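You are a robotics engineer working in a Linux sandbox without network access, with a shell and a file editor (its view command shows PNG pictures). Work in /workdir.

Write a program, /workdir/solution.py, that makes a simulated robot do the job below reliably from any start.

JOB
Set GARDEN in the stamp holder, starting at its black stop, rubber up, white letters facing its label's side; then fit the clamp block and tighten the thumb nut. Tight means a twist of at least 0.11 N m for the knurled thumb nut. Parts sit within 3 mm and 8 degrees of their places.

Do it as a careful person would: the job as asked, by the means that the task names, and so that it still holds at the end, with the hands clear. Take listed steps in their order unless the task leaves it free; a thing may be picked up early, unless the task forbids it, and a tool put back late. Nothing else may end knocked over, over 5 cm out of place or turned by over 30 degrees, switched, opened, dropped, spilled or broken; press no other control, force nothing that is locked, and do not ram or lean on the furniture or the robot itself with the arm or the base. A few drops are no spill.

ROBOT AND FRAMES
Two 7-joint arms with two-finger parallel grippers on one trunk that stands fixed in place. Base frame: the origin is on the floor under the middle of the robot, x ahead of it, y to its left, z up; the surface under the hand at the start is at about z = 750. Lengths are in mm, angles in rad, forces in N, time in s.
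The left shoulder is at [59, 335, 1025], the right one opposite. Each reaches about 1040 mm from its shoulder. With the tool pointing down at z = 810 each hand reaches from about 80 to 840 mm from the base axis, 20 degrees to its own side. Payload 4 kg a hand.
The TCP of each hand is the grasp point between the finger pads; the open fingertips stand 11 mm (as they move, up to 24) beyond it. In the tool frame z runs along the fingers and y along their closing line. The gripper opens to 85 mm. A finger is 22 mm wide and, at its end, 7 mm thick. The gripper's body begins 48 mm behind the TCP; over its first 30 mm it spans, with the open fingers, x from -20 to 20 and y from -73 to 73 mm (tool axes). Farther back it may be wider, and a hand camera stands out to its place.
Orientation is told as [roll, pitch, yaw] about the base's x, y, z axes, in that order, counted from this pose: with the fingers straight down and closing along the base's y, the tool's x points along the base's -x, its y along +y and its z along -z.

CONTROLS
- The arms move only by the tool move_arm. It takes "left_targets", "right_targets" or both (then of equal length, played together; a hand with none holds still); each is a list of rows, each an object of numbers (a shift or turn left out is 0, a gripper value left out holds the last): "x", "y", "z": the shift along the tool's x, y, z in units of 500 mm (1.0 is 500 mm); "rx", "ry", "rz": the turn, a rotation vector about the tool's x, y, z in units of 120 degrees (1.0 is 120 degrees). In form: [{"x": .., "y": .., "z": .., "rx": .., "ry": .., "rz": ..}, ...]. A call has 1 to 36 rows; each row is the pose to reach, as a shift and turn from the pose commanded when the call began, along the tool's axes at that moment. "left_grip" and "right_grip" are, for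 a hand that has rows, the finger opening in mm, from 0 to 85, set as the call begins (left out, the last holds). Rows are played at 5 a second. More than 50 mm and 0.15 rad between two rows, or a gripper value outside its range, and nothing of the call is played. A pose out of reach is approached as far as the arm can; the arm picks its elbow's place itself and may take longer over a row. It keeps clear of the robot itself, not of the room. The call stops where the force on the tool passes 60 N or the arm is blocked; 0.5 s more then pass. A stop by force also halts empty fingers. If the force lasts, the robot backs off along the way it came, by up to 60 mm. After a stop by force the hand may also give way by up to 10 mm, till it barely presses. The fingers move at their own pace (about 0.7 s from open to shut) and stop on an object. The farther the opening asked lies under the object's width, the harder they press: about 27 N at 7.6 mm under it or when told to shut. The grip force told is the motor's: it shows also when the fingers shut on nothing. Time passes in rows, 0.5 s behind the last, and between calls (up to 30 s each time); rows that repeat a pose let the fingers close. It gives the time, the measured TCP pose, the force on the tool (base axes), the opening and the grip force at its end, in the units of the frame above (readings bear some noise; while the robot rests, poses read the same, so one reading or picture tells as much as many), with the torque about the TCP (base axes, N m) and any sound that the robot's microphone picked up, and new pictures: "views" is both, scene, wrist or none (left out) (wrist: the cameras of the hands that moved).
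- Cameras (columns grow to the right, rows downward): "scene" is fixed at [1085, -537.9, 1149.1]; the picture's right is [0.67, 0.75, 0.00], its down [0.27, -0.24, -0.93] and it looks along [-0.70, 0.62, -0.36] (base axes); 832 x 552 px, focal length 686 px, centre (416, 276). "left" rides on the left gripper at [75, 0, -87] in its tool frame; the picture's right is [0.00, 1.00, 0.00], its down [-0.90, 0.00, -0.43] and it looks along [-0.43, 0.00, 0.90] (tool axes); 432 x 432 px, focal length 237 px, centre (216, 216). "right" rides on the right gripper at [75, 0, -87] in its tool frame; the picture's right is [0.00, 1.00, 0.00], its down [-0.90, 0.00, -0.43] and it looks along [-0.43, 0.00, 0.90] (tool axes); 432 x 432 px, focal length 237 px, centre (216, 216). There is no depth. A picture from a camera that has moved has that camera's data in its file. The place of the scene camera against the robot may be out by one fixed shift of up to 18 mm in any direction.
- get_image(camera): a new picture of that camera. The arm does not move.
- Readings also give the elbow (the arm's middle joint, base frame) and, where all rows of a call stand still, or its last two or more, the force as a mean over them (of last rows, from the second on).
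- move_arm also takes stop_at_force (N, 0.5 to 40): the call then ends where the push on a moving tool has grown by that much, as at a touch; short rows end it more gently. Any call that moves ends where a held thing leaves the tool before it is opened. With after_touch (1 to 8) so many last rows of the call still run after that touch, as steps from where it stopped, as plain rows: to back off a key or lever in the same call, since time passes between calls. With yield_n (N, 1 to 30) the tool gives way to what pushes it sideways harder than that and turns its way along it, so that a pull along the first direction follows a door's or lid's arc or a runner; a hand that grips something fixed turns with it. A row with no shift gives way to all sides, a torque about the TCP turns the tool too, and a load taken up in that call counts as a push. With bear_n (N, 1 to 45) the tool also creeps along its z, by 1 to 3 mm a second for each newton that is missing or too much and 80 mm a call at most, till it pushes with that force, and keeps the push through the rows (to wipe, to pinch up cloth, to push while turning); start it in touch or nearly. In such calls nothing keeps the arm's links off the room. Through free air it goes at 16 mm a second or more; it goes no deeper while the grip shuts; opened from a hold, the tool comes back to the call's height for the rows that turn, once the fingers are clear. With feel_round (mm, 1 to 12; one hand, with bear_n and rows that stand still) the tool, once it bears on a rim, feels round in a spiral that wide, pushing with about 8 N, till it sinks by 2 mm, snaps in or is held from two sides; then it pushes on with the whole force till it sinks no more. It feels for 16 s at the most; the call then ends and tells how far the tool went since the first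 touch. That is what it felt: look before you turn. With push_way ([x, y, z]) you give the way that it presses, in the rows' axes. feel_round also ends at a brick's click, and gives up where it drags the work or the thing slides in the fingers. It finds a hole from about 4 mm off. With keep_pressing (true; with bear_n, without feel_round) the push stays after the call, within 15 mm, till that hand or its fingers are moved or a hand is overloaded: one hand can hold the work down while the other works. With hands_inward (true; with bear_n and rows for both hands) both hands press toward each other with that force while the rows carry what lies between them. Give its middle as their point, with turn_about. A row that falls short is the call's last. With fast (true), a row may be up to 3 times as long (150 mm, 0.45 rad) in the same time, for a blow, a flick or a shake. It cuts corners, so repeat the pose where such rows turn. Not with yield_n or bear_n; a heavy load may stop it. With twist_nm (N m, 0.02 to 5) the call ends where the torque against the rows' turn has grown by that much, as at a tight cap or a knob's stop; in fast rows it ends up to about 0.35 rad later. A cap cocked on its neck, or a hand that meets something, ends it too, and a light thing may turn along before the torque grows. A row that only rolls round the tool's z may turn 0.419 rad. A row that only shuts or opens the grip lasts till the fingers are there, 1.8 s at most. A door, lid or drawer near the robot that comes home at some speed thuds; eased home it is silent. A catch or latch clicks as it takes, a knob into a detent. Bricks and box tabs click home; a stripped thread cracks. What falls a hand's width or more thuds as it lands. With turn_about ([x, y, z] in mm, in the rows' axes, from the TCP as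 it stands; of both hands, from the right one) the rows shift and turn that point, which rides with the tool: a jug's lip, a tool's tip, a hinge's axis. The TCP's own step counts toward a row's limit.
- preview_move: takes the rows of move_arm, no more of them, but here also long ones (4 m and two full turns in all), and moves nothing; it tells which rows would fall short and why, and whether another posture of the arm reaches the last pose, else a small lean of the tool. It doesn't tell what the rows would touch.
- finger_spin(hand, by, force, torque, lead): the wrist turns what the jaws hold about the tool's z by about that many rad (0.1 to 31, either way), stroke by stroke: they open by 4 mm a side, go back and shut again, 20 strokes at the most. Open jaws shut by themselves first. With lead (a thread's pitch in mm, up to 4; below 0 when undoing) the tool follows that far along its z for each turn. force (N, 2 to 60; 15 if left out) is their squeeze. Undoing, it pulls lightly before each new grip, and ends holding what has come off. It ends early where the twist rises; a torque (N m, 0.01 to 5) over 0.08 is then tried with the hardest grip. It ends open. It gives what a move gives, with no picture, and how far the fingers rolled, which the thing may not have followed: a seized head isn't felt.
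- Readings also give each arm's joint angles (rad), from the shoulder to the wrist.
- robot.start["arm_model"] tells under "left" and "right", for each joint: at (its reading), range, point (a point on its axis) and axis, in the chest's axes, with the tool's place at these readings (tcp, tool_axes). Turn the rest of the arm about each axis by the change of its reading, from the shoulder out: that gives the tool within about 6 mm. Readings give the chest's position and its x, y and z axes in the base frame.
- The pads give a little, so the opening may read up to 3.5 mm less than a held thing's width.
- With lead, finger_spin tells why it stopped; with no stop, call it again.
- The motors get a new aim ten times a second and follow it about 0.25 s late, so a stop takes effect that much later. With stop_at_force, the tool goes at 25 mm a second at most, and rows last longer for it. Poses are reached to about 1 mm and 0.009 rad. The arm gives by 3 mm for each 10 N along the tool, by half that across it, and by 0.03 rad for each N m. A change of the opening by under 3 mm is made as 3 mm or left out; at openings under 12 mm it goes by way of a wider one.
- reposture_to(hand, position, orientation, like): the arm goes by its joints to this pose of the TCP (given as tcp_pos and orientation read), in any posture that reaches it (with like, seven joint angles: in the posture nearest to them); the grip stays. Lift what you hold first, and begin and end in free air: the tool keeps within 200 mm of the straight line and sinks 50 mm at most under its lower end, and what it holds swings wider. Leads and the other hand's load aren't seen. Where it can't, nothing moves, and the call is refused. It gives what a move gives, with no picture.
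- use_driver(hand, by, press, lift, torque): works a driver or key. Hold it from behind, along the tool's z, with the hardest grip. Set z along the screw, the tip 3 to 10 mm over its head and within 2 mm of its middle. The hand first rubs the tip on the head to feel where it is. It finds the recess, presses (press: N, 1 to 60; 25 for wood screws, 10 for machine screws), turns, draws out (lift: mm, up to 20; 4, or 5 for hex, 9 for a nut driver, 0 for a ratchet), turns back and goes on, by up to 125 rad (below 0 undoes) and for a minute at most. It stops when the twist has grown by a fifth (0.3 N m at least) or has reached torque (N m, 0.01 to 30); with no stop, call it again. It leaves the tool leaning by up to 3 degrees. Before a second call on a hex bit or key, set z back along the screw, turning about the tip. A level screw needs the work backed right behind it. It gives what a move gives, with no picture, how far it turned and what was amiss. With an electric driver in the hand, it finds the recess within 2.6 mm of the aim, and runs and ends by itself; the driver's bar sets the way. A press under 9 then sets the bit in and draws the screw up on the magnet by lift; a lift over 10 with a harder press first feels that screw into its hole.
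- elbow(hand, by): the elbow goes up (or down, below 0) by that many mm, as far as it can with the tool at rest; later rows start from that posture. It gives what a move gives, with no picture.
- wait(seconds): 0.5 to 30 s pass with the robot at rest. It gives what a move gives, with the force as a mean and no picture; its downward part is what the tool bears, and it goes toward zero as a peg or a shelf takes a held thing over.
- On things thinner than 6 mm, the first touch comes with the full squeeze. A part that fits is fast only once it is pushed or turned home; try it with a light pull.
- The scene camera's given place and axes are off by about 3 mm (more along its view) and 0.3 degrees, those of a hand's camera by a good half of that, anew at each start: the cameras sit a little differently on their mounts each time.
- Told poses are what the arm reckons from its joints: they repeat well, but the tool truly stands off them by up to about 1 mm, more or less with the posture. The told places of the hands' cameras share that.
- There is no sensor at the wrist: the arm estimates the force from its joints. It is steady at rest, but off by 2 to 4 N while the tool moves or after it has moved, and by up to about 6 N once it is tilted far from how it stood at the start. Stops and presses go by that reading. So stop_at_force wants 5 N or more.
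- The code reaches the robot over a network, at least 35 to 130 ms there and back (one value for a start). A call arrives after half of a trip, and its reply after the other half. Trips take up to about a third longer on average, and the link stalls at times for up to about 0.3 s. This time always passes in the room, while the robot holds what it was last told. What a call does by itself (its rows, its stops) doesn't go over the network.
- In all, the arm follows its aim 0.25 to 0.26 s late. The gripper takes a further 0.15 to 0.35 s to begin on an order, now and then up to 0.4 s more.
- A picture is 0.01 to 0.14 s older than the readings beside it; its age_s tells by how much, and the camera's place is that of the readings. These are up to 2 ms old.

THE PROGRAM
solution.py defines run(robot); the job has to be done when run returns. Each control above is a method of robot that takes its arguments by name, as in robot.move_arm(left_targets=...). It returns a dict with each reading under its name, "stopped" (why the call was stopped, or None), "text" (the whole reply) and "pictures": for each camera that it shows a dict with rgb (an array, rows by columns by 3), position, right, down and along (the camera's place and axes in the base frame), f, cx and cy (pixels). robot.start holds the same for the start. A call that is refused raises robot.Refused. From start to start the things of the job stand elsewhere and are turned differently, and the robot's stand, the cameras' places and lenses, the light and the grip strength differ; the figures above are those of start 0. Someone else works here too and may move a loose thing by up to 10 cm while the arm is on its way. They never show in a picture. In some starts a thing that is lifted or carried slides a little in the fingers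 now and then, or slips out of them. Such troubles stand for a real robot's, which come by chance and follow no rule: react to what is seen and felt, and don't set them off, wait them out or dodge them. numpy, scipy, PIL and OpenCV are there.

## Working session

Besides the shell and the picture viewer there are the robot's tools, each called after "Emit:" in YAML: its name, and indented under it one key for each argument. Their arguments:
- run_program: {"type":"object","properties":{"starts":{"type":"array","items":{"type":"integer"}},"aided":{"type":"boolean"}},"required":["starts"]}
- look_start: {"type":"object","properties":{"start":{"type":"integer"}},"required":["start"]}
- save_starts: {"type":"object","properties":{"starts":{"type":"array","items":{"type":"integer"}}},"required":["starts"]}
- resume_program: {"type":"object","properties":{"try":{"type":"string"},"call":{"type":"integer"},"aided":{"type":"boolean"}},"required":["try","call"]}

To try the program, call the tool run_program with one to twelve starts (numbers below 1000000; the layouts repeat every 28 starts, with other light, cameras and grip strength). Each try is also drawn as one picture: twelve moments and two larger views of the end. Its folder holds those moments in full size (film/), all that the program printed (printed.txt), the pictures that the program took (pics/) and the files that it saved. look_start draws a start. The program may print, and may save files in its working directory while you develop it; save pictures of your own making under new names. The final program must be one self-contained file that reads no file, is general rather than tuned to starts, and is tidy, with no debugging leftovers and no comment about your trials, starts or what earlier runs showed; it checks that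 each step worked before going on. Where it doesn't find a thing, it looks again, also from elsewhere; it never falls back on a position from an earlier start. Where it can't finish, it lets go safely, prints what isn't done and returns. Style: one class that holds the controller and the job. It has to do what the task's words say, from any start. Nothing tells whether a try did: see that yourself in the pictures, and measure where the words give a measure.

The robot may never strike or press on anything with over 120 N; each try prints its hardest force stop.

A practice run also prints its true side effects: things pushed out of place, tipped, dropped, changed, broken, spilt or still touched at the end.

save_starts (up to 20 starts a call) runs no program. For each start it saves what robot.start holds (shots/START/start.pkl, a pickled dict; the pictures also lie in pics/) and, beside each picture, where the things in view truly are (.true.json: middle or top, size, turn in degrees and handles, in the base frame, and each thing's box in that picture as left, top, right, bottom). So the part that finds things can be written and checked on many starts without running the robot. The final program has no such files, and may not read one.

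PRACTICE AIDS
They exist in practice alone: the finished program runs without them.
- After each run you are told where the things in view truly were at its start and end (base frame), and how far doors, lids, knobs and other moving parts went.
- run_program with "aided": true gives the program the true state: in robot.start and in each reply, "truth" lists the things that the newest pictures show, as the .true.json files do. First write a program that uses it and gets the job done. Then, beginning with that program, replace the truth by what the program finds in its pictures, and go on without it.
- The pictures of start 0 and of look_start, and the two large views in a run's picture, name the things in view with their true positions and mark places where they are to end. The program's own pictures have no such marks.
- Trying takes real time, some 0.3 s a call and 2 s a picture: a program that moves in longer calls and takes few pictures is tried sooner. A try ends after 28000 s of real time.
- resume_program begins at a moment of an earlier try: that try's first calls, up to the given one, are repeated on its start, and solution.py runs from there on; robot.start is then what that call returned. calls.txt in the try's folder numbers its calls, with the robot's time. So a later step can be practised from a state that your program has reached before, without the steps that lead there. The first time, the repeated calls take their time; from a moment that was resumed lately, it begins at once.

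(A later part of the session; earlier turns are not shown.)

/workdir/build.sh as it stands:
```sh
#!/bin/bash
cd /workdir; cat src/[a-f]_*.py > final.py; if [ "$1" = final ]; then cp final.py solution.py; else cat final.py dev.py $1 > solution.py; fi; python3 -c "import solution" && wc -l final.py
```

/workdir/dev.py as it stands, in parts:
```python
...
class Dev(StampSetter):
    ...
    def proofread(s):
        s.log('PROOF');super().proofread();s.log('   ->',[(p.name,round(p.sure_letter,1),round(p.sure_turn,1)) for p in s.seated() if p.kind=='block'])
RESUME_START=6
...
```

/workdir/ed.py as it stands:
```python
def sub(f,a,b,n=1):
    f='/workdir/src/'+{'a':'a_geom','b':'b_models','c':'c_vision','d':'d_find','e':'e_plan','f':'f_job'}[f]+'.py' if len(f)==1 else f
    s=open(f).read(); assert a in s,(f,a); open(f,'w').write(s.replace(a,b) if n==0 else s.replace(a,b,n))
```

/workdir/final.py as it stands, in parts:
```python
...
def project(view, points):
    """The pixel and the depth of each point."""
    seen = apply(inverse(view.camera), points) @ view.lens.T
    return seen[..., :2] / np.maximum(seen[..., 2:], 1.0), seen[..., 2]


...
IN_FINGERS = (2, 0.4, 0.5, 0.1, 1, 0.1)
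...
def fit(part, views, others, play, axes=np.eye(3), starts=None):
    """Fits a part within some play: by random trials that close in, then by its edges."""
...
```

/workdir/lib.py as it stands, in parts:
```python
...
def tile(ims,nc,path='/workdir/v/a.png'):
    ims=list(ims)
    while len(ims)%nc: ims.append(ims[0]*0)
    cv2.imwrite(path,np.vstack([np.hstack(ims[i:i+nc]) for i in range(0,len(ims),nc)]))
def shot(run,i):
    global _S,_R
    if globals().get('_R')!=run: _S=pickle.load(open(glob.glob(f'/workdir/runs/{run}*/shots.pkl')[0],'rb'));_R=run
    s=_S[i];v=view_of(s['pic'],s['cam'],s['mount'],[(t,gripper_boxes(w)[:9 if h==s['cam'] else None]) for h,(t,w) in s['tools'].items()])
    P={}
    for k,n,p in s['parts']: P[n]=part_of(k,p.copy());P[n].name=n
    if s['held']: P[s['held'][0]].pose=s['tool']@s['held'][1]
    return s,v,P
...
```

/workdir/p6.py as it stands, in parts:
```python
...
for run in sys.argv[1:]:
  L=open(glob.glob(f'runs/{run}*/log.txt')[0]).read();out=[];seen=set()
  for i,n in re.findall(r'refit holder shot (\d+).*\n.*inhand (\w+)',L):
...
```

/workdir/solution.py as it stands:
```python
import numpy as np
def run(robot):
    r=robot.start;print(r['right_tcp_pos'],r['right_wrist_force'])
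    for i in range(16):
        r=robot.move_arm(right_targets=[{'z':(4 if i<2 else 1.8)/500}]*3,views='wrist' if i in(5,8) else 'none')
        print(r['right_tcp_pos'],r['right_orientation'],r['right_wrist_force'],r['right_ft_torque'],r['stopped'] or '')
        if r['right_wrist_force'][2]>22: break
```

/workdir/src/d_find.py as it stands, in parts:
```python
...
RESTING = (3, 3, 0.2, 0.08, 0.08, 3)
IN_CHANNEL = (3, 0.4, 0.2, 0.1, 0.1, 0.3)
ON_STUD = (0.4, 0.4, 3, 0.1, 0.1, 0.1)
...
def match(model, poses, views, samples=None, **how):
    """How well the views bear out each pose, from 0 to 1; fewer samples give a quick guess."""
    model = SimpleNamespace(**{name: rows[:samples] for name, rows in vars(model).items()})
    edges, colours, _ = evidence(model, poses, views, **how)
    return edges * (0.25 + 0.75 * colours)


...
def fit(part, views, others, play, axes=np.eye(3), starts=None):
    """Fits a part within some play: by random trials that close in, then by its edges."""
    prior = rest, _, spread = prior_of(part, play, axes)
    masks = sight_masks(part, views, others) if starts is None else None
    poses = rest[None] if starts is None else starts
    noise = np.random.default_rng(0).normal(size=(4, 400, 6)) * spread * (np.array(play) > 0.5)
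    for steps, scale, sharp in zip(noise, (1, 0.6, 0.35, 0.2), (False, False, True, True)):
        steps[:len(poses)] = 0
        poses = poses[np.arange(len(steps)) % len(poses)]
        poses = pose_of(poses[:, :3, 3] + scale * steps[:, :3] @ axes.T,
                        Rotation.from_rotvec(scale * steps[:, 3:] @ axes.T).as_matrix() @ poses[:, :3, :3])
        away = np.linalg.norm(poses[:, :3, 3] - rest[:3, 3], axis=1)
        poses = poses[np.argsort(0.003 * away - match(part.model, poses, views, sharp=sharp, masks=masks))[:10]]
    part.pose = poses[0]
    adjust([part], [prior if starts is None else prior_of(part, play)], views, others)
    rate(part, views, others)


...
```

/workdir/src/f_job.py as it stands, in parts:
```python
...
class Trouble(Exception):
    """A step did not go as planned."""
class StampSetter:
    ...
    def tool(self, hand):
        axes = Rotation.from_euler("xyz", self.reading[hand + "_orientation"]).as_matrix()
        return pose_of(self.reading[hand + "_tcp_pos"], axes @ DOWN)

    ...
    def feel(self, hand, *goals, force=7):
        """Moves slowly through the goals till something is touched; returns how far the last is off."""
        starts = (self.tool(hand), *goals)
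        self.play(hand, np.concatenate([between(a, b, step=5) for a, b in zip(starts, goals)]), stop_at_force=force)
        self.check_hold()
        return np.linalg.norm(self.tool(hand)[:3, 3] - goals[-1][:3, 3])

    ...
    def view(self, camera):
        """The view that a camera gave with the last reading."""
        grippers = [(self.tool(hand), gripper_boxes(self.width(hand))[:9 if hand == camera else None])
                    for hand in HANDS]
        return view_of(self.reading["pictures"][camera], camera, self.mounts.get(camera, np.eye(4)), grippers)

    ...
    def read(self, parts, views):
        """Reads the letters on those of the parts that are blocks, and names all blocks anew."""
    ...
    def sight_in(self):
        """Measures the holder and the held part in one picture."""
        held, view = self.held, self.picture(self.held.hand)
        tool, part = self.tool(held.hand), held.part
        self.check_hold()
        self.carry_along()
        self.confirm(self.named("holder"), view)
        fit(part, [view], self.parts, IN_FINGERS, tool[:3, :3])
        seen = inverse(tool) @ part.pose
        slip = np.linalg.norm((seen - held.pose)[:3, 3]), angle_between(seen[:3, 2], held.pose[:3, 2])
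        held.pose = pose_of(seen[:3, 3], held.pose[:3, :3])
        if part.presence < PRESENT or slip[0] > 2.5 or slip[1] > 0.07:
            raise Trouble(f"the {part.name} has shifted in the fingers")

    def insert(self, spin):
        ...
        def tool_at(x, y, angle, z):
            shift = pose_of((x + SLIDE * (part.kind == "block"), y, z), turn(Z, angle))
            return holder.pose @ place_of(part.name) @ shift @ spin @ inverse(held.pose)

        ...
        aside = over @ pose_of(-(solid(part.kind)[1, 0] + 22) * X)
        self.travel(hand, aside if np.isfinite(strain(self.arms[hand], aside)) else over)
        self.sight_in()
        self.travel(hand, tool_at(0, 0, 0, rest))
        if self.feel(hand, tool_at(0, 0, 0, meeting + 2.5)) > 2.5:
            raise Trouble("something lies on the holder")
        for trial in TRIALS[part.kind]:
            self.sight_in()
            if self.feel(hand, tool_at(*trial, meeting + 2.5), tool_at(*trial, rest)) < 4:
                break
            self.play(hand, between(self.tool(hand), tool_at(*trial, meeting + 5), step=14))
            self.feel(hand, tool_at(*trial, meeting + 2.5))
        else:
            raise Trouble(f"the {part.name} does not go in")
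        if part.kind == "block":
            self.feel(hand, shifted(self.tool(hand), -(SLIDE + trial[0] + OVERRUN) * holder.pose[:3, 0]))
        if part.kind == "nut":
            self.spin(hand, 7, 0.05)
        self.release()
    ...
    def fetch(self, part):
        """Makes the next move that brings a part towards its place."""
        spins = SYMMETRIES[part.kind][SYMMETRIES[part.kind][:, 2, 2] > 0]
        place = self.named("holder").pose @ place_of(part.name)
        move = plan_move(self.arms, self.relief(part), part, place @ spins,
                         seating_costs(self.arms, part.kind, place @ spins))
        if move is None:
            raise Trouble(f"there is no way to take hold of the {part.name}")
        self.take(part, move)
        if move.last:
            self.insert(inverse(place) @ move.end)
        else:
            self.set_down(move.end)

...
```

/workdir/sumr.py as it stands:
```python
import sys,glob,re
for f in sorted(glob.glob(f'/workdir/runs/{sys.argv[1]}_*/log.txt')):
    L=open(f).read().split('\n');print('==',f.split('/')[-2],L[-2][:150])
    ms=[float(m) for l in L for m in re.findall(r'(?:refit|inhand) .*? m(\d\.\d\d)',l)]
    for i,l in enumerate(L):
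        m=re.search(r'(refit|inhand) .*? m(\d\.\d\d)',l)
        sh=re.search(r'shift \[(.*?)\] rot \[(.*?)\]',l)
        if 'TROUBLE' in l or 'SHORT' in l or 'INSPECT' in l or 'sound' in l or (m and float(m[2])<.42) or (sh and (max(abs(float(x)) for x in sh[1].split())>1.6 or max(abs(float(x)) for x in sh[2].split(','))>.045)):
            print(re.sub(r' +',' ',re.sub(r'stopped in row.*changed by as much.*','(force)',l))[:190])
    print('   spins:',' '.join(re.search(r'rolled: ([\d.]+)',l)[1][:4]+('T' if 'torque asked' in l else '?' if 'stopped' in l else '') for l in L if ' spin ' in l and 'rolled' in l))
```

View /workdir/v/a.png

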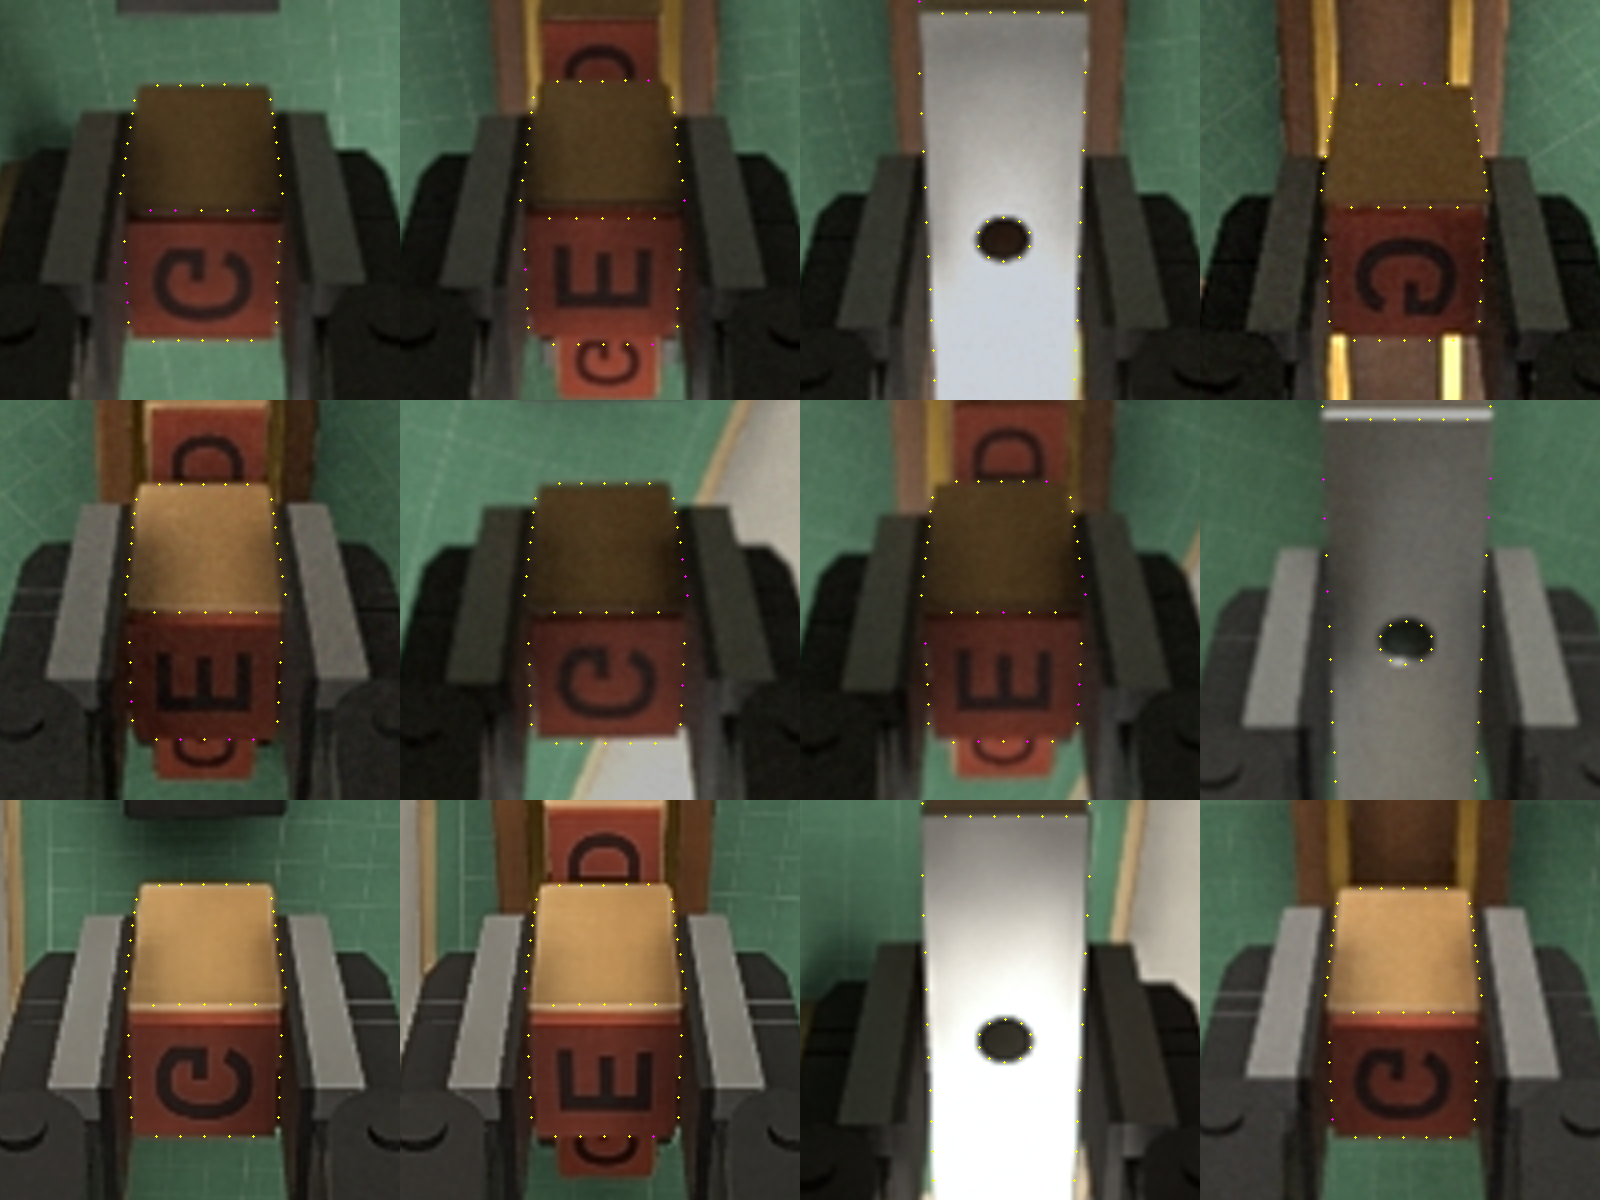

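```bash
cd /workdir; export OMP_NUM_THREADS=1
python3 - <<'E'
from ed import *
sub('d','IN_CHANNEL = (3, 0.4,','IN_CHANNEL = (1.5, 0.4,')
sub('d','''        away = np.linalg.norm(poses[:, :3, 3] - rest[:3, 3], axis=1)
        poses = poses[np.argsort(0.003 * away - match(''','''        away = (((poses[:, :3, 3] - rest[:3, 3]) @ axes / spread[:3]) ** 2).sum(1) * (starts is None)
        poses = poses[np.argsort(0.02 * away - match(''')
sub('f','''        fit(part, [view], self.parts, IN_FINGERS, tool[:3, :3])
''','''        view.free[:] = 1
        fit(part, [view], (), IN_FINGERS, tool[:3, :3])
''')
sub('f','slip[1] > 0.07','slip[1] > 0.1')
sub('f','''            if self.feel(hand, tool_at(*trial, meeting + 2.5), tool_at(*trial, rest)) < 4:
                break
''','''            before, gap = meeting - rest, self.feel(hand, tool_at(*trial, meeting + 2.5), tool_at(*trial, rest))
            # A mere bump at the entry also stops the arm, but only after it has gone on a good way.
            while 1.5 < gap < before - 3:
                before, gap = gap, self.feel(hand, tool_at(*trial, rest))
            if gap < 4:
                break
''')
sub('f','''        if move is None:
            raise Trouble("there is no way to bring the holder within reach")
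''','''        if move is None:
            return False
''')
sub('dev.py',"round(p.sure_letter,1),round(p.sure_turn,1)","'%.0f/%.0f'%(p.sure_letter,p.sure_turn)")
E
./build.sh
```

```text
1605 final.py
```

Emit:
run_program:
  starts: [0,8,14,21]
  aided: true

```text
start 0: the program ran to its end; ended at 622 s after 219 calls; force stops 0; side effects: none; picture: runs/020_start0/film.png
truly, at the start (base frame, mm): stamp holder middle [679.0, -134.0, 779.0], turned 38.0 degrees; letter g block middle [693.0, 43.0, 775.0], turned -22.0 degrees; letter a block middle [608.0, 256.0, 766.0], turned 118.0 degrees; letter r block middle [528.0, -82.0, 775.0], turned 137.0 degrees; letter d block middle [483.0, -125.0, 775.0], turned 22.0 degrees; letter e block middle [671.0, 215.0, 775.0], turned 66.0 degrees; letter n block middle [568.0, 92.0, 775.0], turned -73.0 degrees; clamp block middle [541.0, -184.0, 767.0], turned -33.0 degrees; knurled thumb nut middle [688.0, -273.0, 765.0], turned -167.0 degrees; letter o block middle [578.0, -239.0, 775.0], turned -86.0 degrees; letter s block middle [577.0, 166.0, 775.0], turned -86.0 degrees; letter t block middle [643.0, -309.0, 775.0], turned -83.0 degrees; green craft board middle [587.0, -69.0, 754.0], turned -90.0 degrees
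truly, at the end (base frame, mm): stamp holder middle [632.0, -90.0, 779.0], turned 83.0 degrees; letter g block middle [622.0, -169.0, 789.0], turned 83.0 degrees; letter a block middle [624.0, -149.0, 789.0], turned 83.0 degrees; letter r block middle [627.0, -129.0, 789.0], turned 83.0 degrees; letter d block middle [629.0, -109.0, 789.0], turned 83.0 degrees; letter e block middle [631.0, -90.0, 789.0], turned 82.0 degrees; letter n block middle [634.0, -70.0, 789.0], turned 82.0 degrees; clamp block middle [640.0, -26.0, 781.0], turned 83.0 degrees; knurled thumb nut middle [640.0, -26.0, 796.0], turned 80.0 degrees; letter t block middle [643.0, -309.0, 775.0], turned -83.0 degrees; letter o block middle [578.0, -239.0, 775.0], turned -86.0 degrees
truly, parts that move: bead page marker turns from -100 (shut) to 100 (open) degrees: 0.4 at the start, 0.4 to 0.4 on the way, 0.4 at the end; bead page marker turns from -100 (shut) to 100 (open) degrees: 0.4 at the start, 0.4 to 0.4 on the way, 0.4 at the end; bead page marker turns from -100 (shut) to 100 (open) degrees: 0.4 at the start, 0.4 to 0.4 on the way, 0.4 at the end
GARDEN is set and clamped, and the nut is tight.
hor Gl Gr Al Ar Rr Dr El Er Nr clr nur hor

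start 8: the program ran to its end; ended at 1760 s after 390 calls; force stops 0; side effects: none; picture: runs/020_start8/film.png
truly, at the start (base frame, mm): stamp holder middle [707.0, -108.0, 779.0], turned 175.0 degrees; letter g block middle [528.0, -380.0, 775.0], turned -85.0 degrees; letter a block middle [698.0, 56.0, 775.0], turned 113.0 degrees; letter r block middle [551.0, -293.0, 775.0], turned -174.0 degrees; letter d block middle [524.0, -142.0, 775.0], turned 24.0 degrees; letter e block middle [497.0, -54.0, 775.0], turned -99.0 degrees; letter n block middle [571.0, -134.0, 775.0], turned -156.0 degrees; clamp block middle [459.0, -203.0, 760.0], turned -90.0 degrees; knurled thumb nut middle [668.0, -401.0, 760.0], turned -172.0 degrees; letter s block middle [598.0, 143.0, 775.0], turned -87.0 degrees; letter o block middle [593.0, -262.0, 775.0], turned -87.0 degrees; letter t block middle [657.0, -333.0, 775.0], turned -84.0 degrees; green craft board middle [605.0, -92.0, 754.0], turned -91.0 degrees; double-sided tape roll middle [788.0, -438.0, 754.0], turned 177.0 degrees; pen cap middle [749.0, 240.0, 756.0], turned -88.0 degrees; wide script tape roll middle [825.0, -351.0, 770.0], turned -121.0 degrees
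truly, at the end (base frame, mm): stamp holder middle [658.0, -89.0, 779.0], turned 106.0 degrees; letter g block middle [680.0, -166.0, 789.0], turned 106.0 degrees; letter a block middle [675.0, -147.0, 789.0], turned 106.0 degrees; letter r block middle [669.0, -128.0, 789.0], turned 106.0 degrees; letter d block middle [664.0, -108.0, 789.0], turned 106.0 degrees; letter e block middle [658.0, -89.0, 789.0], turned 106.0 degrees; letter n block middle [653.0, -70.0, 789.0], turned 106.0 degrees; clamp block middle [640.0, -28.0, 781.0], turned 105.0 degrees; knurled thumb nut middle [640.0, -28.0, 796.0], turned -158.0 degrees; letter t block middle [657.0, -333.0, 775.0], turned -84.0 degrees; letter o block middle [593.0, -262.0, 775.0], turned -87.0 degrees
truly, parts that move: bead page marker turns from -100 (shut) to 100 (open) degrees: 0.4 at the start, 0.4 to 0.4 on the way, 0.4 at the end; bead page marker turns from -100 (shut) to 100 (open) degrees: 0.4 at the start, 0.4 to 0.4 on the way, 0.4 at the end; bead page marker turns from -100 (shut) to 100 (open) degrees: 0.4 at the start, 0.4 to 0.4 on the way, 0.4 at the end; squared page turns from 0 (shut) to 180 (open) degrees: 180 at the start, 180 to 180 on the way, 180 at the end; journal front cover turns from 0 (shut) to 180 (open) degrees: 180 at the start, 180 to 180 on the way, 180 at the end; checked page turns from 0 (shut) to 180 (open) degrees: -0 at the start, -0 to -0 on the way, -0 at the end
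Looking again: the R has shifted in the fingers.
Looking again: the N has shifted in the fingers.
Looking again: the nut does not get tight.
Looking again: the nut does not get tight.
Not done: the nut is not tight; the work is not checked.
hor ?G Gr Al Ar Rr ! Rr Dr Er Nr ! Nr cll clr nur nul nur hor ! hor !

start 14: the program ran to its end; ended at 712 s after 261 calls; force stops 0; side effects: none; picture: runs/020_start14/film.png
truly, at the start (base frame, mm): stamp holder middle [672.0, 25.0, 779.0], turned -86.0 degrees; letter g block middle [478.0, 45.0, 775.0], turned -87.0 degrees; letter a block middle [686.0, 218.0, 775.0], turned -179.0 degrees; letter r block middle [518.0, 248.0, 775.0], turned 69.0 degrees; letter d block middle [741.0, -101.0, 760.0], turned -172.0 degrees; letter e block middle [581.0, 134.0, 775.0], turned 79.0 degrees; letter n block middle [493.0, 307.0, 775.0], turned -23.0 degrees; clamp block middle [717.0, 350.0, 765.0], turned 58.0 degrees; knurled thumb nut middle [611.0, 13.0, 765.0], turned -36.0 degrees; letter o block middle [581.0, -75.0, 775.0], turned -86.0 degrees; letter s block middle [579.0, 330.0, 775.0], turned -86.0 degrees; letter t block middle [646.0, -144.0, 775.0], turned -83.0 degrees; green craft board middle [590.0, 95.0, 754.0], turned -90.0 degrees; pen cap middle [749.0, 440.0, 756.0], turned -88.0 degrees; wide script tape roll middle [825.0, -151.0, 770.0], turned -121.0 degrees; double-sided tape roll middle [788.0, -238.0, 754.0], turned 177.0 degrees
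truly, at the end (base frame, mm): stamp holder middle [672.0, 25.0, 779.0], turned -86.0 degrees; letter g block middle [666.0, 105.0, 789.0], turned -86.0 degrees; letter a block middle [667.0, 85.0, 789.0], turned -86.0 degrees; letter r block middle [669.0, 65.0, 789.0], turned -86.0 degrees; letter d block middle [670.0, 45.0, 789.0], turned -86.0 degrees; letter e block middle [672.0, 25.0, 789.0], turned -86.0 degrees; letter n block middle [674.0, 5.0, 789.0], turned -86.0 degrees; clamp block middle [677.0, -39.0, 781.0], turned -85.0 degrees; knurled thumb nut middle [677.0, -39.0, 796.0], turned 2.0 degrees; letter s block middle [578.0, 330.0, 775.0], turned -86.0 degrees
truly, parts that move: bead page marker turns from -100 (shut) to 100 (open) degrees: 0.4 at the start, 0.4 to 0.4 on the way, 0.4 at the end; bead page marker turns from -100 (shut) to 100 (open) degrees: 0.4 at the start, 0.4 to 0.4 on the way, 0.4 at the end; bead page marker turns from -100 (shut) to 100 (open) degrees: 0.4 at the start, 0.4 to 0.4 on the way, 0.4 at the end
Looking again: the A has shifted in the fingers.
GARDEN is set and clamped, and the nut is tight.
Gl Al ! Al Rl Dr Dr Dl El Nl cll clr nur hol

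start 21: the program ran to its end; ended at 751 s after 270 calls; force stops 0; side effects: none; picture: runs/020_start21/film.png
truly, at the start (base frame, mm): stamp holder middle [684.0, -22.0, 779.0], turned 86.0 degrees; letter g block middle [608.0, 19.0, 775.0], turned 59.0 degrees; letter a block middle [717.0, 143.0, 775.0], turned 130.0 degrees; letter r block middle [508.0, 13.0, 775.0], turned 10.0 degrees; letter d block middle [507.0, -177.0, 775.0], turned 52.0 degrees; letter e block middle [706.0, -156.0, 775.0], turned 171.0 degrees; letter n block middle [554.0, 96.0, 775.0], turned -109.0 degrees; clamp block middle [504.0, -43.0, 767.0], turned -34.0 degrees; knurled thumb nut middle [472.0, -243.0, 760.0], turned 91.0 degrees; letter s block middle [595.0, 201.0, 775.0], turned -86.0 degrees; letter o block middle [592.0, -204.0, 775.0], turned -86.0 degrees; letter t block middle [656.0, -275.0, 775.0], turned -83.0 degrees; pen cap middle [749.0, 290.0, 756.0], turned -88.0 degrees; black journal pen middle [747.0, 344.0, 755.0], turned -88.0 degrees; green craft board middle [603.0, -34.0, 754.0], turned -90.0 degrees
truly, at the end (base frame, mm): stamp holder middle [656.0, -57.0, 779.0], turned 85.0 degrees; letter g block middle [650.0, -136.0, 789.0], turned 85.0 degrees; letter a block middle [651.0, -116.0, 789.0], turned 85.0 degrees; letter r block middle [652.0, -96.0, 789.0], turned 85.0 degrees; letter d block middle [654.0, -76.0, 789.0], turned 85.0 degrees; letter e block middle [656.0, -56.0, 789.0], turned 85.0 degrees; letter n block middle [657.0, -36.0, 789.0], turned 85.0 degrees; clamp block middle [661.0, 8.0, 781.0], turned -94.0 degrees; knurled thumb nut middle [661.0, 7.0, 796.0], turned -174.0 degrees
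truly, parts that move: bead page marker turns from -100 (shut) to 100 (open) degrees: 0.4 at the start, 0.4 to 0.4 on the way, 0.4 at the end; bead page marker turns from -100 (shut) to 100 (open) degrees: 0.4 at the start, 0.4 to 0.4 on the way, 0.4 at the end; bead page marker turns from -100 (shut) to 100 (open) degrees: 0.4 at the start, 0.4 to 0.4 on the way, 0.4 at the end; checked page turns from 0 (shut) to 180 (open) degrees: -0 at the start, -0 to -0 on the way, -0 at the end; squared page turns from 0 (shut) to 180 (open) degrees: 180 at the start, 180 to 180 on the way, 180 at the end
Looking again: the N has shifted in the fingers.
GARDEN is set and clamped, and the nut is tight.
hor ?G Gr Al Ar Rr Dr Er Nr ! Nr cll nul nul nul hor
```

```bash
cd /workdir; python3 sumr.py 020
```

```text
== 020_start0  621.6 END hor Gl Gr Al Ar Rr Dr El Er Nr clr nur hor
 221.5 inhand R m0.57 n39 shift [-0.66 -0.05 -0.04] rot [0.001, 0.06, -0.001] w 20.0 TRUTH d=[ 0. -2. -0.1] yaw 82.4/82.0 tilt 1
 242.6 inhand D m0.55 n39 shift [-0.19 0.03 -0.04] rot [-0.0, 0.055, 0.0] w 20.0 TRUTH d=[-0.1 -2.1 -0.2] yaw 82.6/83.0 tilt 1
   spins: 6.99 10.0 10.0 10.0 0.55T 0.03T 0.03T
== 020_start14  711.9 END Gl Al ! Al Rl Dr Dr Dl El Nl cll clr nur hol
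 119.5 inhand A m0.52 n39 shift [-0.91 -0.12 0.08] rot [-0.001, -0.139, 0.0] w 20.0 TRUTH d=[-0.2 -0.8 0.1] yaw -85.5/-86.0 tilt 0
 119.5 TROUBLE the A has shifted in the fingers 
 313.3 inhand D m0.64 n39 shift [0.51 0.4 0.4 ] rot [0.001, -0.058, -0.0] w 20.0 TRUTH d=[0.4 0.9 0.8] yaw -85.4/-85.0 tilt 0
 423.1 play r 7 SHORT err [ 0.5 0.1 -26. ] [-0.002, 0.002, -0.0] F [0.6, 0.8, -0.4] w 20.0 (force)
 426.9 play r 7 SHORT err [ 0.5 0.5 -25.3] [-0.002, -0.0, 0.007] F [1.6, 1.0, -0.4] w 20.0 (force)
   spins: 6.99 10.0 10.0 10.0 1.06T 0.03T 0.01T
== 020_start21  750.9 END hor ?G Gr Al Ar Rr Dr Er Nr ! Nr cll nul nul nul hor
 98.6 INSPECT G 0.9 0.9
 202.7 inhand R m0.59 n39 shift [-0.69 0.11 0.21] rot [-0.0, 0.052, -0.0] w 19.9 TRUTH d=[ 0.7 1. -0.2] yaw 85.7/85.0 tilt 1
 228.5 inhand D m0.56 n39 shift [ 0.09 -0.26 -0.13] rot [0.001, 0.05, -0.001] w 19.9 TRUTH d=[-0.3 -1. 0.2] yaw 86.0/86.0 tilt 0
 279.8 inhand N m0.48 n39 shift [-2.89 -0.03 -0.19] rot [-0.001, -0.153, -0.0] w 19.9 TRUTH d=[ 0.4 3.5 -0.2] yaw 86.1/87.0 tilt 1
 279.8 TROUBLE the N has shifted in the fingers 
 419.6 play l 7 SHORT err [ 0. -0.1 -8. ] [-0.003, 0.003, -0.001] F [-0.2, -0.1, 0.9] w 19.9 (force)
 470.0 play l 13 SHORT err [-1.4 0.5 -1.9] [0.002, -0.007, 0.003] F [1.8, 0.8, 3.8] w 20.4 (force)
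   spins: 6.99 10.0 10.0 10.0 0.92T 0.0T 0.03T
== 020_start8 1759.7 END hor ?G Gr Al Ar Rr ! Rr Dr Er Nr ! Nr cll clr nur nul nur hor ! hor !
 111.0 INSPECT G 1.0 0.8
 218.9 inhand R m0.48 n39 shift [-3.31 -0.02 -0.01] rot [0.001, -0.166, 0.0] w 20.1 TRUTH d=[-1. 2.2 1.2] yaw 107.1/107.0 tilt 0
 218.9 TROUBLE the R has shifted in the fingers 
 340.0 inhand D m0.43 n39 shift [ 0.12 -0.35 -0.01] rot [-0.001, 0.052, 0.0] w 20.1 TRUTH d=[-0.1 -1. -0.1] yaw 107.1/107.0 tilt 1
 341.7 play r 4 SHORT err [-0. -0.2 -6.6] [-0.001, 0.002, -0.006] F [0.2, 0.8, -0.1] w 20.1 (force)
 370.2 inhand E m0.37 n39 shift [-0.47 -0.3 0.16] rot [-0.002, 0.006, 0.001] w 20.1 TRUTH d=[-0.5 0.3 0.4] yaw 107.0/107.0 tilt 0
 397.3 inhand N m0.41 n39 shift [-3.61 -0.04 -0.18] rot [0.002, -0.175, 0.0] w 20.1 TRUTH d=[-1.2 2.8 0.6] yaw 106.9/107.0 tilt 1
 397.3 TROUBLE the N has shifted in the fingers 
1162.7 TROUBLE the nut does not get tight 
1259.9 play l 19 SHORT err [-2.3 4.7 -4. ] [-0.009, 0.003, 0.004] F [1.5, -0.5, -2.2] w 35.3 [-2.334, -1.258, -1.916, 0.679, -1.121, 1.611, 0.333]
1747.9 TROUBLE the nut does not get tight 
   spins: 6.99 10.0 10.0 10.0 10.0 10.0 10.0 10.0 10.0 10.0 10.0 10.0 10.0 10.0 10.0 10.0 10.0 10.0 10.0 10.0 10.0
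```

```bash
cd /workdir; ls runs | tail -4; sed -n '/TAKE nut/,$p' runs/020_start8/log.txt | grep -v "^ *[0-9.]*      [A-Z] " | sed 's/stopped in row.*//; s/  */ /g' | cut -c1-170 | head -56; grep " spin " runs/020_start{0,14,21}/log.txt | sed 's/.*log.txt://; s/  */ /g' | cut -c1-130 | head -14
```

```text
020_start0
020_start14
020_start21
020_start8
 557.6 TAKE nut right lean 15 15 w 21.5 to [ 517. -301. 770.] last False cost 5.2
 562.2 refit nut shot 77 m0.67 n49 moved [-0.1 -0.1 0.8] -0.000 TRUTH d=[-0.2 -0. 0.6] yaw 7.7/-172.0 tilt 90
 565.9 play r 14 ok err [-0.6 -0.3 0.3] [-0.001, -0.004, 0.004] F [0.8, -0.1, -0.6] w 33.5 
 567.3 play r 1 ok err [ 0.2 0. -0.3] [0.002, -0.0, 0.0] F [1.2, -0.3, -0.1] w 20.5 
 574.9 play r 13 ok err [ 0.2 -0.2 0.2] [0.003, 0.005, 0.004] F [1.2, -0.3, 1.3] w 20.5 
 577.5 TAKE nut left lean 55 35 w 21.5 to [ 559. -112. 765.] last False cost 2.8
 592.7 refit nut shot 78 m0.49 n49 moved [-0. 0.6 2. ] 0.000 TRUTH d=[-2. 0.6 0.7] yaw -126.5/-90.0 tilt 90
 599.0 play l 21 ok err [-0.2 -0.2 0.4] [0.0, -0.001, 0.0] F [0.3, -3.2, -2.4] w 35.3 
 600.2 play l 1 ok err [-0.5 0.8 -0.8] [-0.0, -0.0, 0.0] F [0.9, -3.5, -2.3] w 20.5 
 609.7 play l 13 ok err [-2.1 0. -2.9] [0.002, 0.002, -0.0] F [0.2, -2.7, 4.4] w 20.5 
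 613.1 TAKE nut right lean 0 0 w 21.5 to [640. -30. 796.] last True cost 0.0
 626.1 refit nut shot 79 m0.65 n46 moved [ 0.8 0.1 -0. ] 0.000 TRUTH d=[-0.8 -0.3 0.3] yaw -150.0/143.0 tilt 180
 629.2 play r 12 ok err [-0.2 -0. 1.1] [0.004, -0.006, -0.002] F [0.1, 1.4, 0.1] w 33.2 
 630.4 play r 1 ok err [ 0. 0.1 -1.4] [-0.002, 0.0, 0.0] F [0.5, 1.0, -0.4] w 20.5 
 634.3 refit holder shot 80 m0.57 n232 moved [2.2 0.4 0.1] 0.001 TRUTH d=[ 0.2 0.1 -0.1] yaw 107.1/107.0 tilt 0
 634.3 inhand nut m0.60 n47 shift [ 0.38 -0.23 0.2 ] rot [0.001, 0.006, -0.0] w 20.5 TRUTH d=[-0.3 0.1 1.1] yaw 106.9/174.0 tilt 180
 636.8 play r 4 ok err [-0.2 -0.1 -0.5] [0.001, 0.004, -0.005] F [1.4, 0.1, 1.2] w 20.5 
 637.6 refit holder shot 81 m0.61 n134 moved [-0.2 0. -0. ] -0.003 TRUTH d=[ 0.2 -0.1 -0.1] yaw 106.9/107.0 tilt 0
 637.6 inhand nut m0.70 n47 shift [-0.22 -0.12 0.33] rot [0.001, -0.006, -0.0] w 20.5 TRUTH d=[-0.4 -0.3 0.2] yaw 107.4/175.0 tilt 179
 639.0 play r 3 ok err [-0.2 -0. 0.5] [0.002, 0.004, 0.001] F [0.1, 0.5, 0.3] w 20.5 
 661.8 spin [639.5, -27.9, 820.6] [0.7, 0.3, 0.7] [0.02, 0.18, 0.05] fingers rolled: 6.999 | strokes: 3
 663.6 refit holder shot 82 m0.57 n244 moved [-0.1 -0.2 -0. ] 0.001 TRUTH d=[-0.5 -0.2 -0.2] yaw 106.9/107.0 tilt 0
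 663.6 refit nut shot 82 m0.55 n47 moved [-0.1 -0.1 -5.6] -0.000 TRUTH d=[-0.8 -0.3 0.1] yaw 106.9/133.0 tilt 180
 663.6 TAKE holder right lean 25 25 w 44.0 to [657. -89. 779.] last cost 0.0
 666.5 refit holder shot 83 m0.53 n199 moved [ 0.5 0.3 -0. ] -0.007 TRUTH d=[-1. 0.2 -0.2] yaw 106.5/107.0 tilt 0
 670.0 play r 14 ok err [ 0. -0. 0.1] [-0.002, -0.001, 0.002] F [1.7, -0.5, 1.2] w 57.7 
 671.7 play r 1 ok err [-0.2 -0.2 -0. ] [0.001, -0.0, 0.001] F [0.9, 0.1, 1.0] w 44.0 
 677.7 refit holder shot 84 m0.55 n239 moved [-0.8 0.1 0.1] 0.002 TRUTH d=[-0.9 -0.6 -0.1] yaw 106.6/107.0 tilt 0
 677.7 refit nut shot 84 m0.55 n47 moved [ 0.2 -0. 1.4] -0.000 TRUTH d=[-0.9 -0.5 1.6] yaw 106.6/133.0 tilt 180
 679.6 play l 6 ok err [ 0.6 0.3 -0.2] [0.005, 0.001, -0.003] F [0.1, -1.7, -0.2] w 33.2 
 725.2 spin [639.1, -27.3, 818.5] [-0.2, -0.2, -0.8] [0.04, -0.17, 0.09] fingers rolled: 10.001 | strokes: 5
 726.0 play l 1 ok err [0.4 0.4 0.4] [0.005, -0.0, -0.002] F [0.6, -0.5, -1.0] w 31.6 
 771.8 spin [639.4, -28.2, 816.9] [2.2, -1.9, -0.3] [0.2, 0.29, 0.08] fingers rolled: 10.001 | strokes: 5
 772.6 play l 1 ok err [-0.2 0.7 0.1] [0.002, 0.002, -0.0] F [1.8, -1.7, -0.1] w 31.6 
 817.4 spin [639.4, -27.7, 818.6] [0.1, -1.3, -2.6] [0.2, -0.15, 0.01] fingers rolled: 10.001 | strokes: 4
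 818.2 play l 1 ok err [-0.7 0.2 0.1] [-0.002, 0.004, 0.0] F [0.6, -1.3, -2.5] w 31.6 
 863.8 spin [640.4, -27.3, 817.6] [-0.3, -1.9, -1.6] [0.26, -0.05, 0.11] fingers rolled: 10.001 | strokes: 4
 864.6 play l 1 ok err [-0.1 0. 0.6] [-0.005, 0.007, 0.0] F [0.6, -1.4, -0.5] w 31.6 
 920.0 spin [640.3, -27.8, 818.3] [0.0, -1.0, -0.3] [0.13, -0.09, 0.01] fingers rolled: 10.001 | strokes: 5
 920.8 play l 1 ok err [ 0.1 -0.5 0.1] [-0.003, -0.004, -0.0] F [0.4, -0.9, -0.2] w 31.6 
 966.9 spin [639.3, -27.9, 819.3] [0.7, -0.3, -1.6] [0.08, 0.17, 0.01] fingers rolled: 10.001 | strokes: 5
 967.9 play l 1 ok err [-0.2 0.5 0.9] [-0.0, 0.003, 0.0] F [1.2, -1.3, -1.3] w 31.6 
1013.9 spin [639.7, -28.5, 818.0] [0.6, -0.9, -1.0] [0.07, 0.05, 0.03] fingers rolled: 10.001 | strokes: 5
1014.7 play l 1 ok err [0.4 0.4 0.1] [-0.005, 0.007, -0.0] F [1.6, -1.0, -0.5] w 31.6 
1060.8 spin [638.9, -27.9, 818.3] [1.1, -1.0, -1.0] [0.14, 0.18, 0.07] fingers rolled: 10.001 | strokes: 4
1061.6 play l 1 ok err [-0.6 0.5 -0.1] [-0.002, 0.005, 0.0] F [1.1, -1.0, -1.1] w 31.6 
1106.4 spin [639.6, -27.2, 818.4] [0.8, -0.8, -2.8] [0.1, 0.13, 0.03] fingers rolled: 10.001 | strokes: 4
1107.2 play l 1 ok err [-0.9 0.6 1. ] [-0.005, 0.002, 0.002] F [1.4, -0.2, -2.6] w 31.6 
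1161.9 spin [640.0, -27.5, 817.4] [0.9, -0.7, -0.3] [0.04, 0.21, 0.01] fingers rolled: 10.001 | strokes: 5
1162.7 play l 1 ok err [-0.2 0.3 -0.2] [0.005, 0.004, -0.0] F [1.0, -1.4, -1.0] w 31.6 
1162.7 TROUBLE the nut does not get tight 
1229.7 locate 16s shots..94 [[-1.278, -1.01, -0.046, 0.0, -0.0, 0.001], [-1.288, -0.086, 1.016, -0.001, -0.001, 0.003]]
1229.7 holder [657.7 -89. 779. ] up [0. 0. 1.] m0.45 n1205 c0.44 TRUTH d=[-0.3 -0. -0. ] yaw 106.6/106.0 tilt 0
1229.7 clamp [639.3 -27.8 781.5] up [-0. 0. 1.] m0.30 n112 c0.20 TRUTH d=[-0.7 0.2 0.5] yaw 106.3/106.0 tilt 0
1229.7 nut [639.3 -27.7 796.6] up [-0. 0. 1.] m0.55 n120 c0.36 TRUTH d=[0.3 0.3 0.6] yaw 106.6/157.0 tilt 180
1229.7 TAKE holder right lean 25 25 w 44.0 to [658. -89. 779.] last cost 0.0
 405.5 spin [639.0, -26.7, 823.1] [-0.1, -0.2, 0.4] [-0.04, -0.05, 0.04] fingers rolled: 6.999 | strokes: 3
 470.6 spin [640.2, -26.9, 816.2] [0.7, -1.8, -0.4] [0.3, 0.08, 0.0] fingers rolled: 10.001 | strokes: 5
 517.7 spin [639.1, -27.4, 816.7] [-1.2, -1.0, 0.3] [0.26, -0.04, -0.06] fingers rolled: 10.001 | strokes: 5
 564.3 spin [640.1, -27.6, 816.1] [-1.8, -0.7, 0.3] [0.28, -0.15, -0.07] fingers rolled: 10.001 | strokes: 5
 578.9 spin [640.6, -26.6, 818.4] [-0.8, -0.6, 0.2] [0.22, -0.09, -0.06] fingers rolled: 0.559 | strokes: 2 | stopped: the twist a
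 591.1 spin [640.0, -27.2, 818.3] [-1.0, -0.3, -0.1] [0.22, -0.11, -0.04] fingers rolled: 0.035 | strokes: 2 | stopped: the twist 
 602.4 spin [640.1, -27.2, 818.4] [0.5, -1.1, -0.8] [0.23, 0.1, 0.05] fingers rolled: 0.035 | strokes: 2 | stopped: the twist at t
 477.6 spin [676.1, -38.8, 821.7] [-0.3, 0.9, -1.6] [-0.14, -0.09, 0.07] fingers rolled: 6.999 | strokes: 3
 548.6 spin [677.3, -38.9, 816.1] [2.7, 1.6, -0.1] [-0.19, 0.34, -0.06] fingers rolled: 10.001 | strokes: 5
 595.2 spin [676.9, -38.9, 815.9] [-0.8, 2.4, -2.6] [-0.47, -0.04, 0.0] fingers rolled: 10.001 | strokes: 5
 641.9 spin [677.4, -38.9, 817.3] [1.4, 0.9, 0.3] [-0.07, 0.29, -0.04] fingers rolled: 10.001 | strokes: 5
 665.6 spin [676.6, -39.0, 817.1] [2.0, 1.7, -0.8] [-0.28, 0.5, -0.09] fingers rolled: 1.065 | strokes: 3 | stopped: the twist at 
 677.7 spin [676.4, -39.4, 818.5] [0.5, 3.2, -1.6] [-0.56, 0.13, -0.13] fingers rolled: 0.035 | strokes: 2 | stopped: the twist at
 689.2 spin [676.5, -39.3, 818.4] [0.8, 1.7, -0.7] [-0.23, 0.07, -0.11] fingers rolled: 0.017 | strokes: 2 | stopped: the twist at
```

```bash
cd /workdir; export OMP_NUM_THREADS=1; grep -h "nut" runs/020_start21/log.txt | grep -v "      nut" | sed 's/  */ /g' | cut -c1-130
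python3 - <<'E'
from lib import *
import re
ims=[]
for run in ('020_start8','020_start21','020_start0'):
    L=open(glob.glob(f'runs/{run}*/log.txt')[0]).read()
    idx=[int(i) for i in re.findall(r'refit nut shot (\d+)',L)]
    idx={'020_start8':[77,78,79,81,82,84],'020_start21':idx[:3]+[idx[2]+2,idx[3],idx[4]],'020_start0':[idx[0],idx[0]+1,idx[0]+2,idx[1],idx[2],idx[3]]}[run]
    for i in idx:
        s,v,P=shot(run,i);t=s['truth']['nut'];u=project(v,np.array(t['centre']))[0].astype(int).clip(36,396)
        im=cv2.resize(s['pic']['rgb'][u[1]-36:u[1]+36,u[0]-36:u[0]+36,::-1],(288,288),interpolation=cv2.INTER_CUBIC)
        cv2.putText(im,'%s %d t%d'%(run[4:],i,t['tilt']),(3,14),0,.5,(255,255,255));ims.append(im)
tile(ims,6)
E
```

```text
 424.7 TAKE nut left lean 19 15 w 21.5 to [ 557. -145. 770.] last False cost 5.7
 429.0 refit nut shot 60 m0.55 n49 moved [-0.5 -0.1 -0.8] 0.000 TRUTH d=[-0.8 -0.2 0.7] yaw 93.3/91.0 tilt 90
 444.4 TAKE nut left lean 55 35 w 21.5 to [568. -95. 765.] last False cost 3.2
 452.0 refit nut shot 61 m0.50 n48 moved [-0. 0.8 1. ] 0.000 TRUTH d=[-0.6 -1.1 0.7] yaw -100.4/121.0 tilt 90
 472.8 TAKE nut left lean 0 0 w 21.5 to [659. 6. 796.] last True cost 0.4
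 479.8 refit nut shot 62 m0.62 n47 moved [ 0.2 1.2 -0. ] 0.000 TRUTH d=[ 0.1 -0.4 0.3] yaw -150.2/-39.0 tilt 0
 490.4 inhand nut m0.67 n47 shift [1.33 0.33 0.3 ] rot [-0.0, 0.014, 0.0] w 20.4 TRUTH d=[-0.4 -0.4 0.4] yaw 86.1/-162.0 tilt 0
 493.9 inhand nut m0.64 n47 shift [ 0.3 -0.04 0.12] rot [0.0, -0.005, 0.0] w 20.4 TRUTH d=[-0.7 -1.1 0.1] yaw 85.7/-163.0 tilt 0
 529.9 refit nut shot 65 m0.59 n47 moved [ 0. -0.1 -1.3] -0.000 TRUTH d=[-0.5 -0.3 -0.8] yaw 86.1/157.0 tilt 0
 550.1 refit nut shot 67 m0.62 n47 moved [-0.1 0.2 0.2] -0.000 TRUTH d=[-0. 0.5 -0.7] yaw 85.7/157.0 tilt 0
 746.3 refit nut shot 69 m0.65 n82 moved [ 0. 0.1 -0.8] -0.000 TRUTH d=[-0. 0.6 -0.7] yaw 85.5/-174.0 tilt 0Traceback (most recent call last):
  File "<stdin>", line 7, in <module>
IndexError: list index out of range
```

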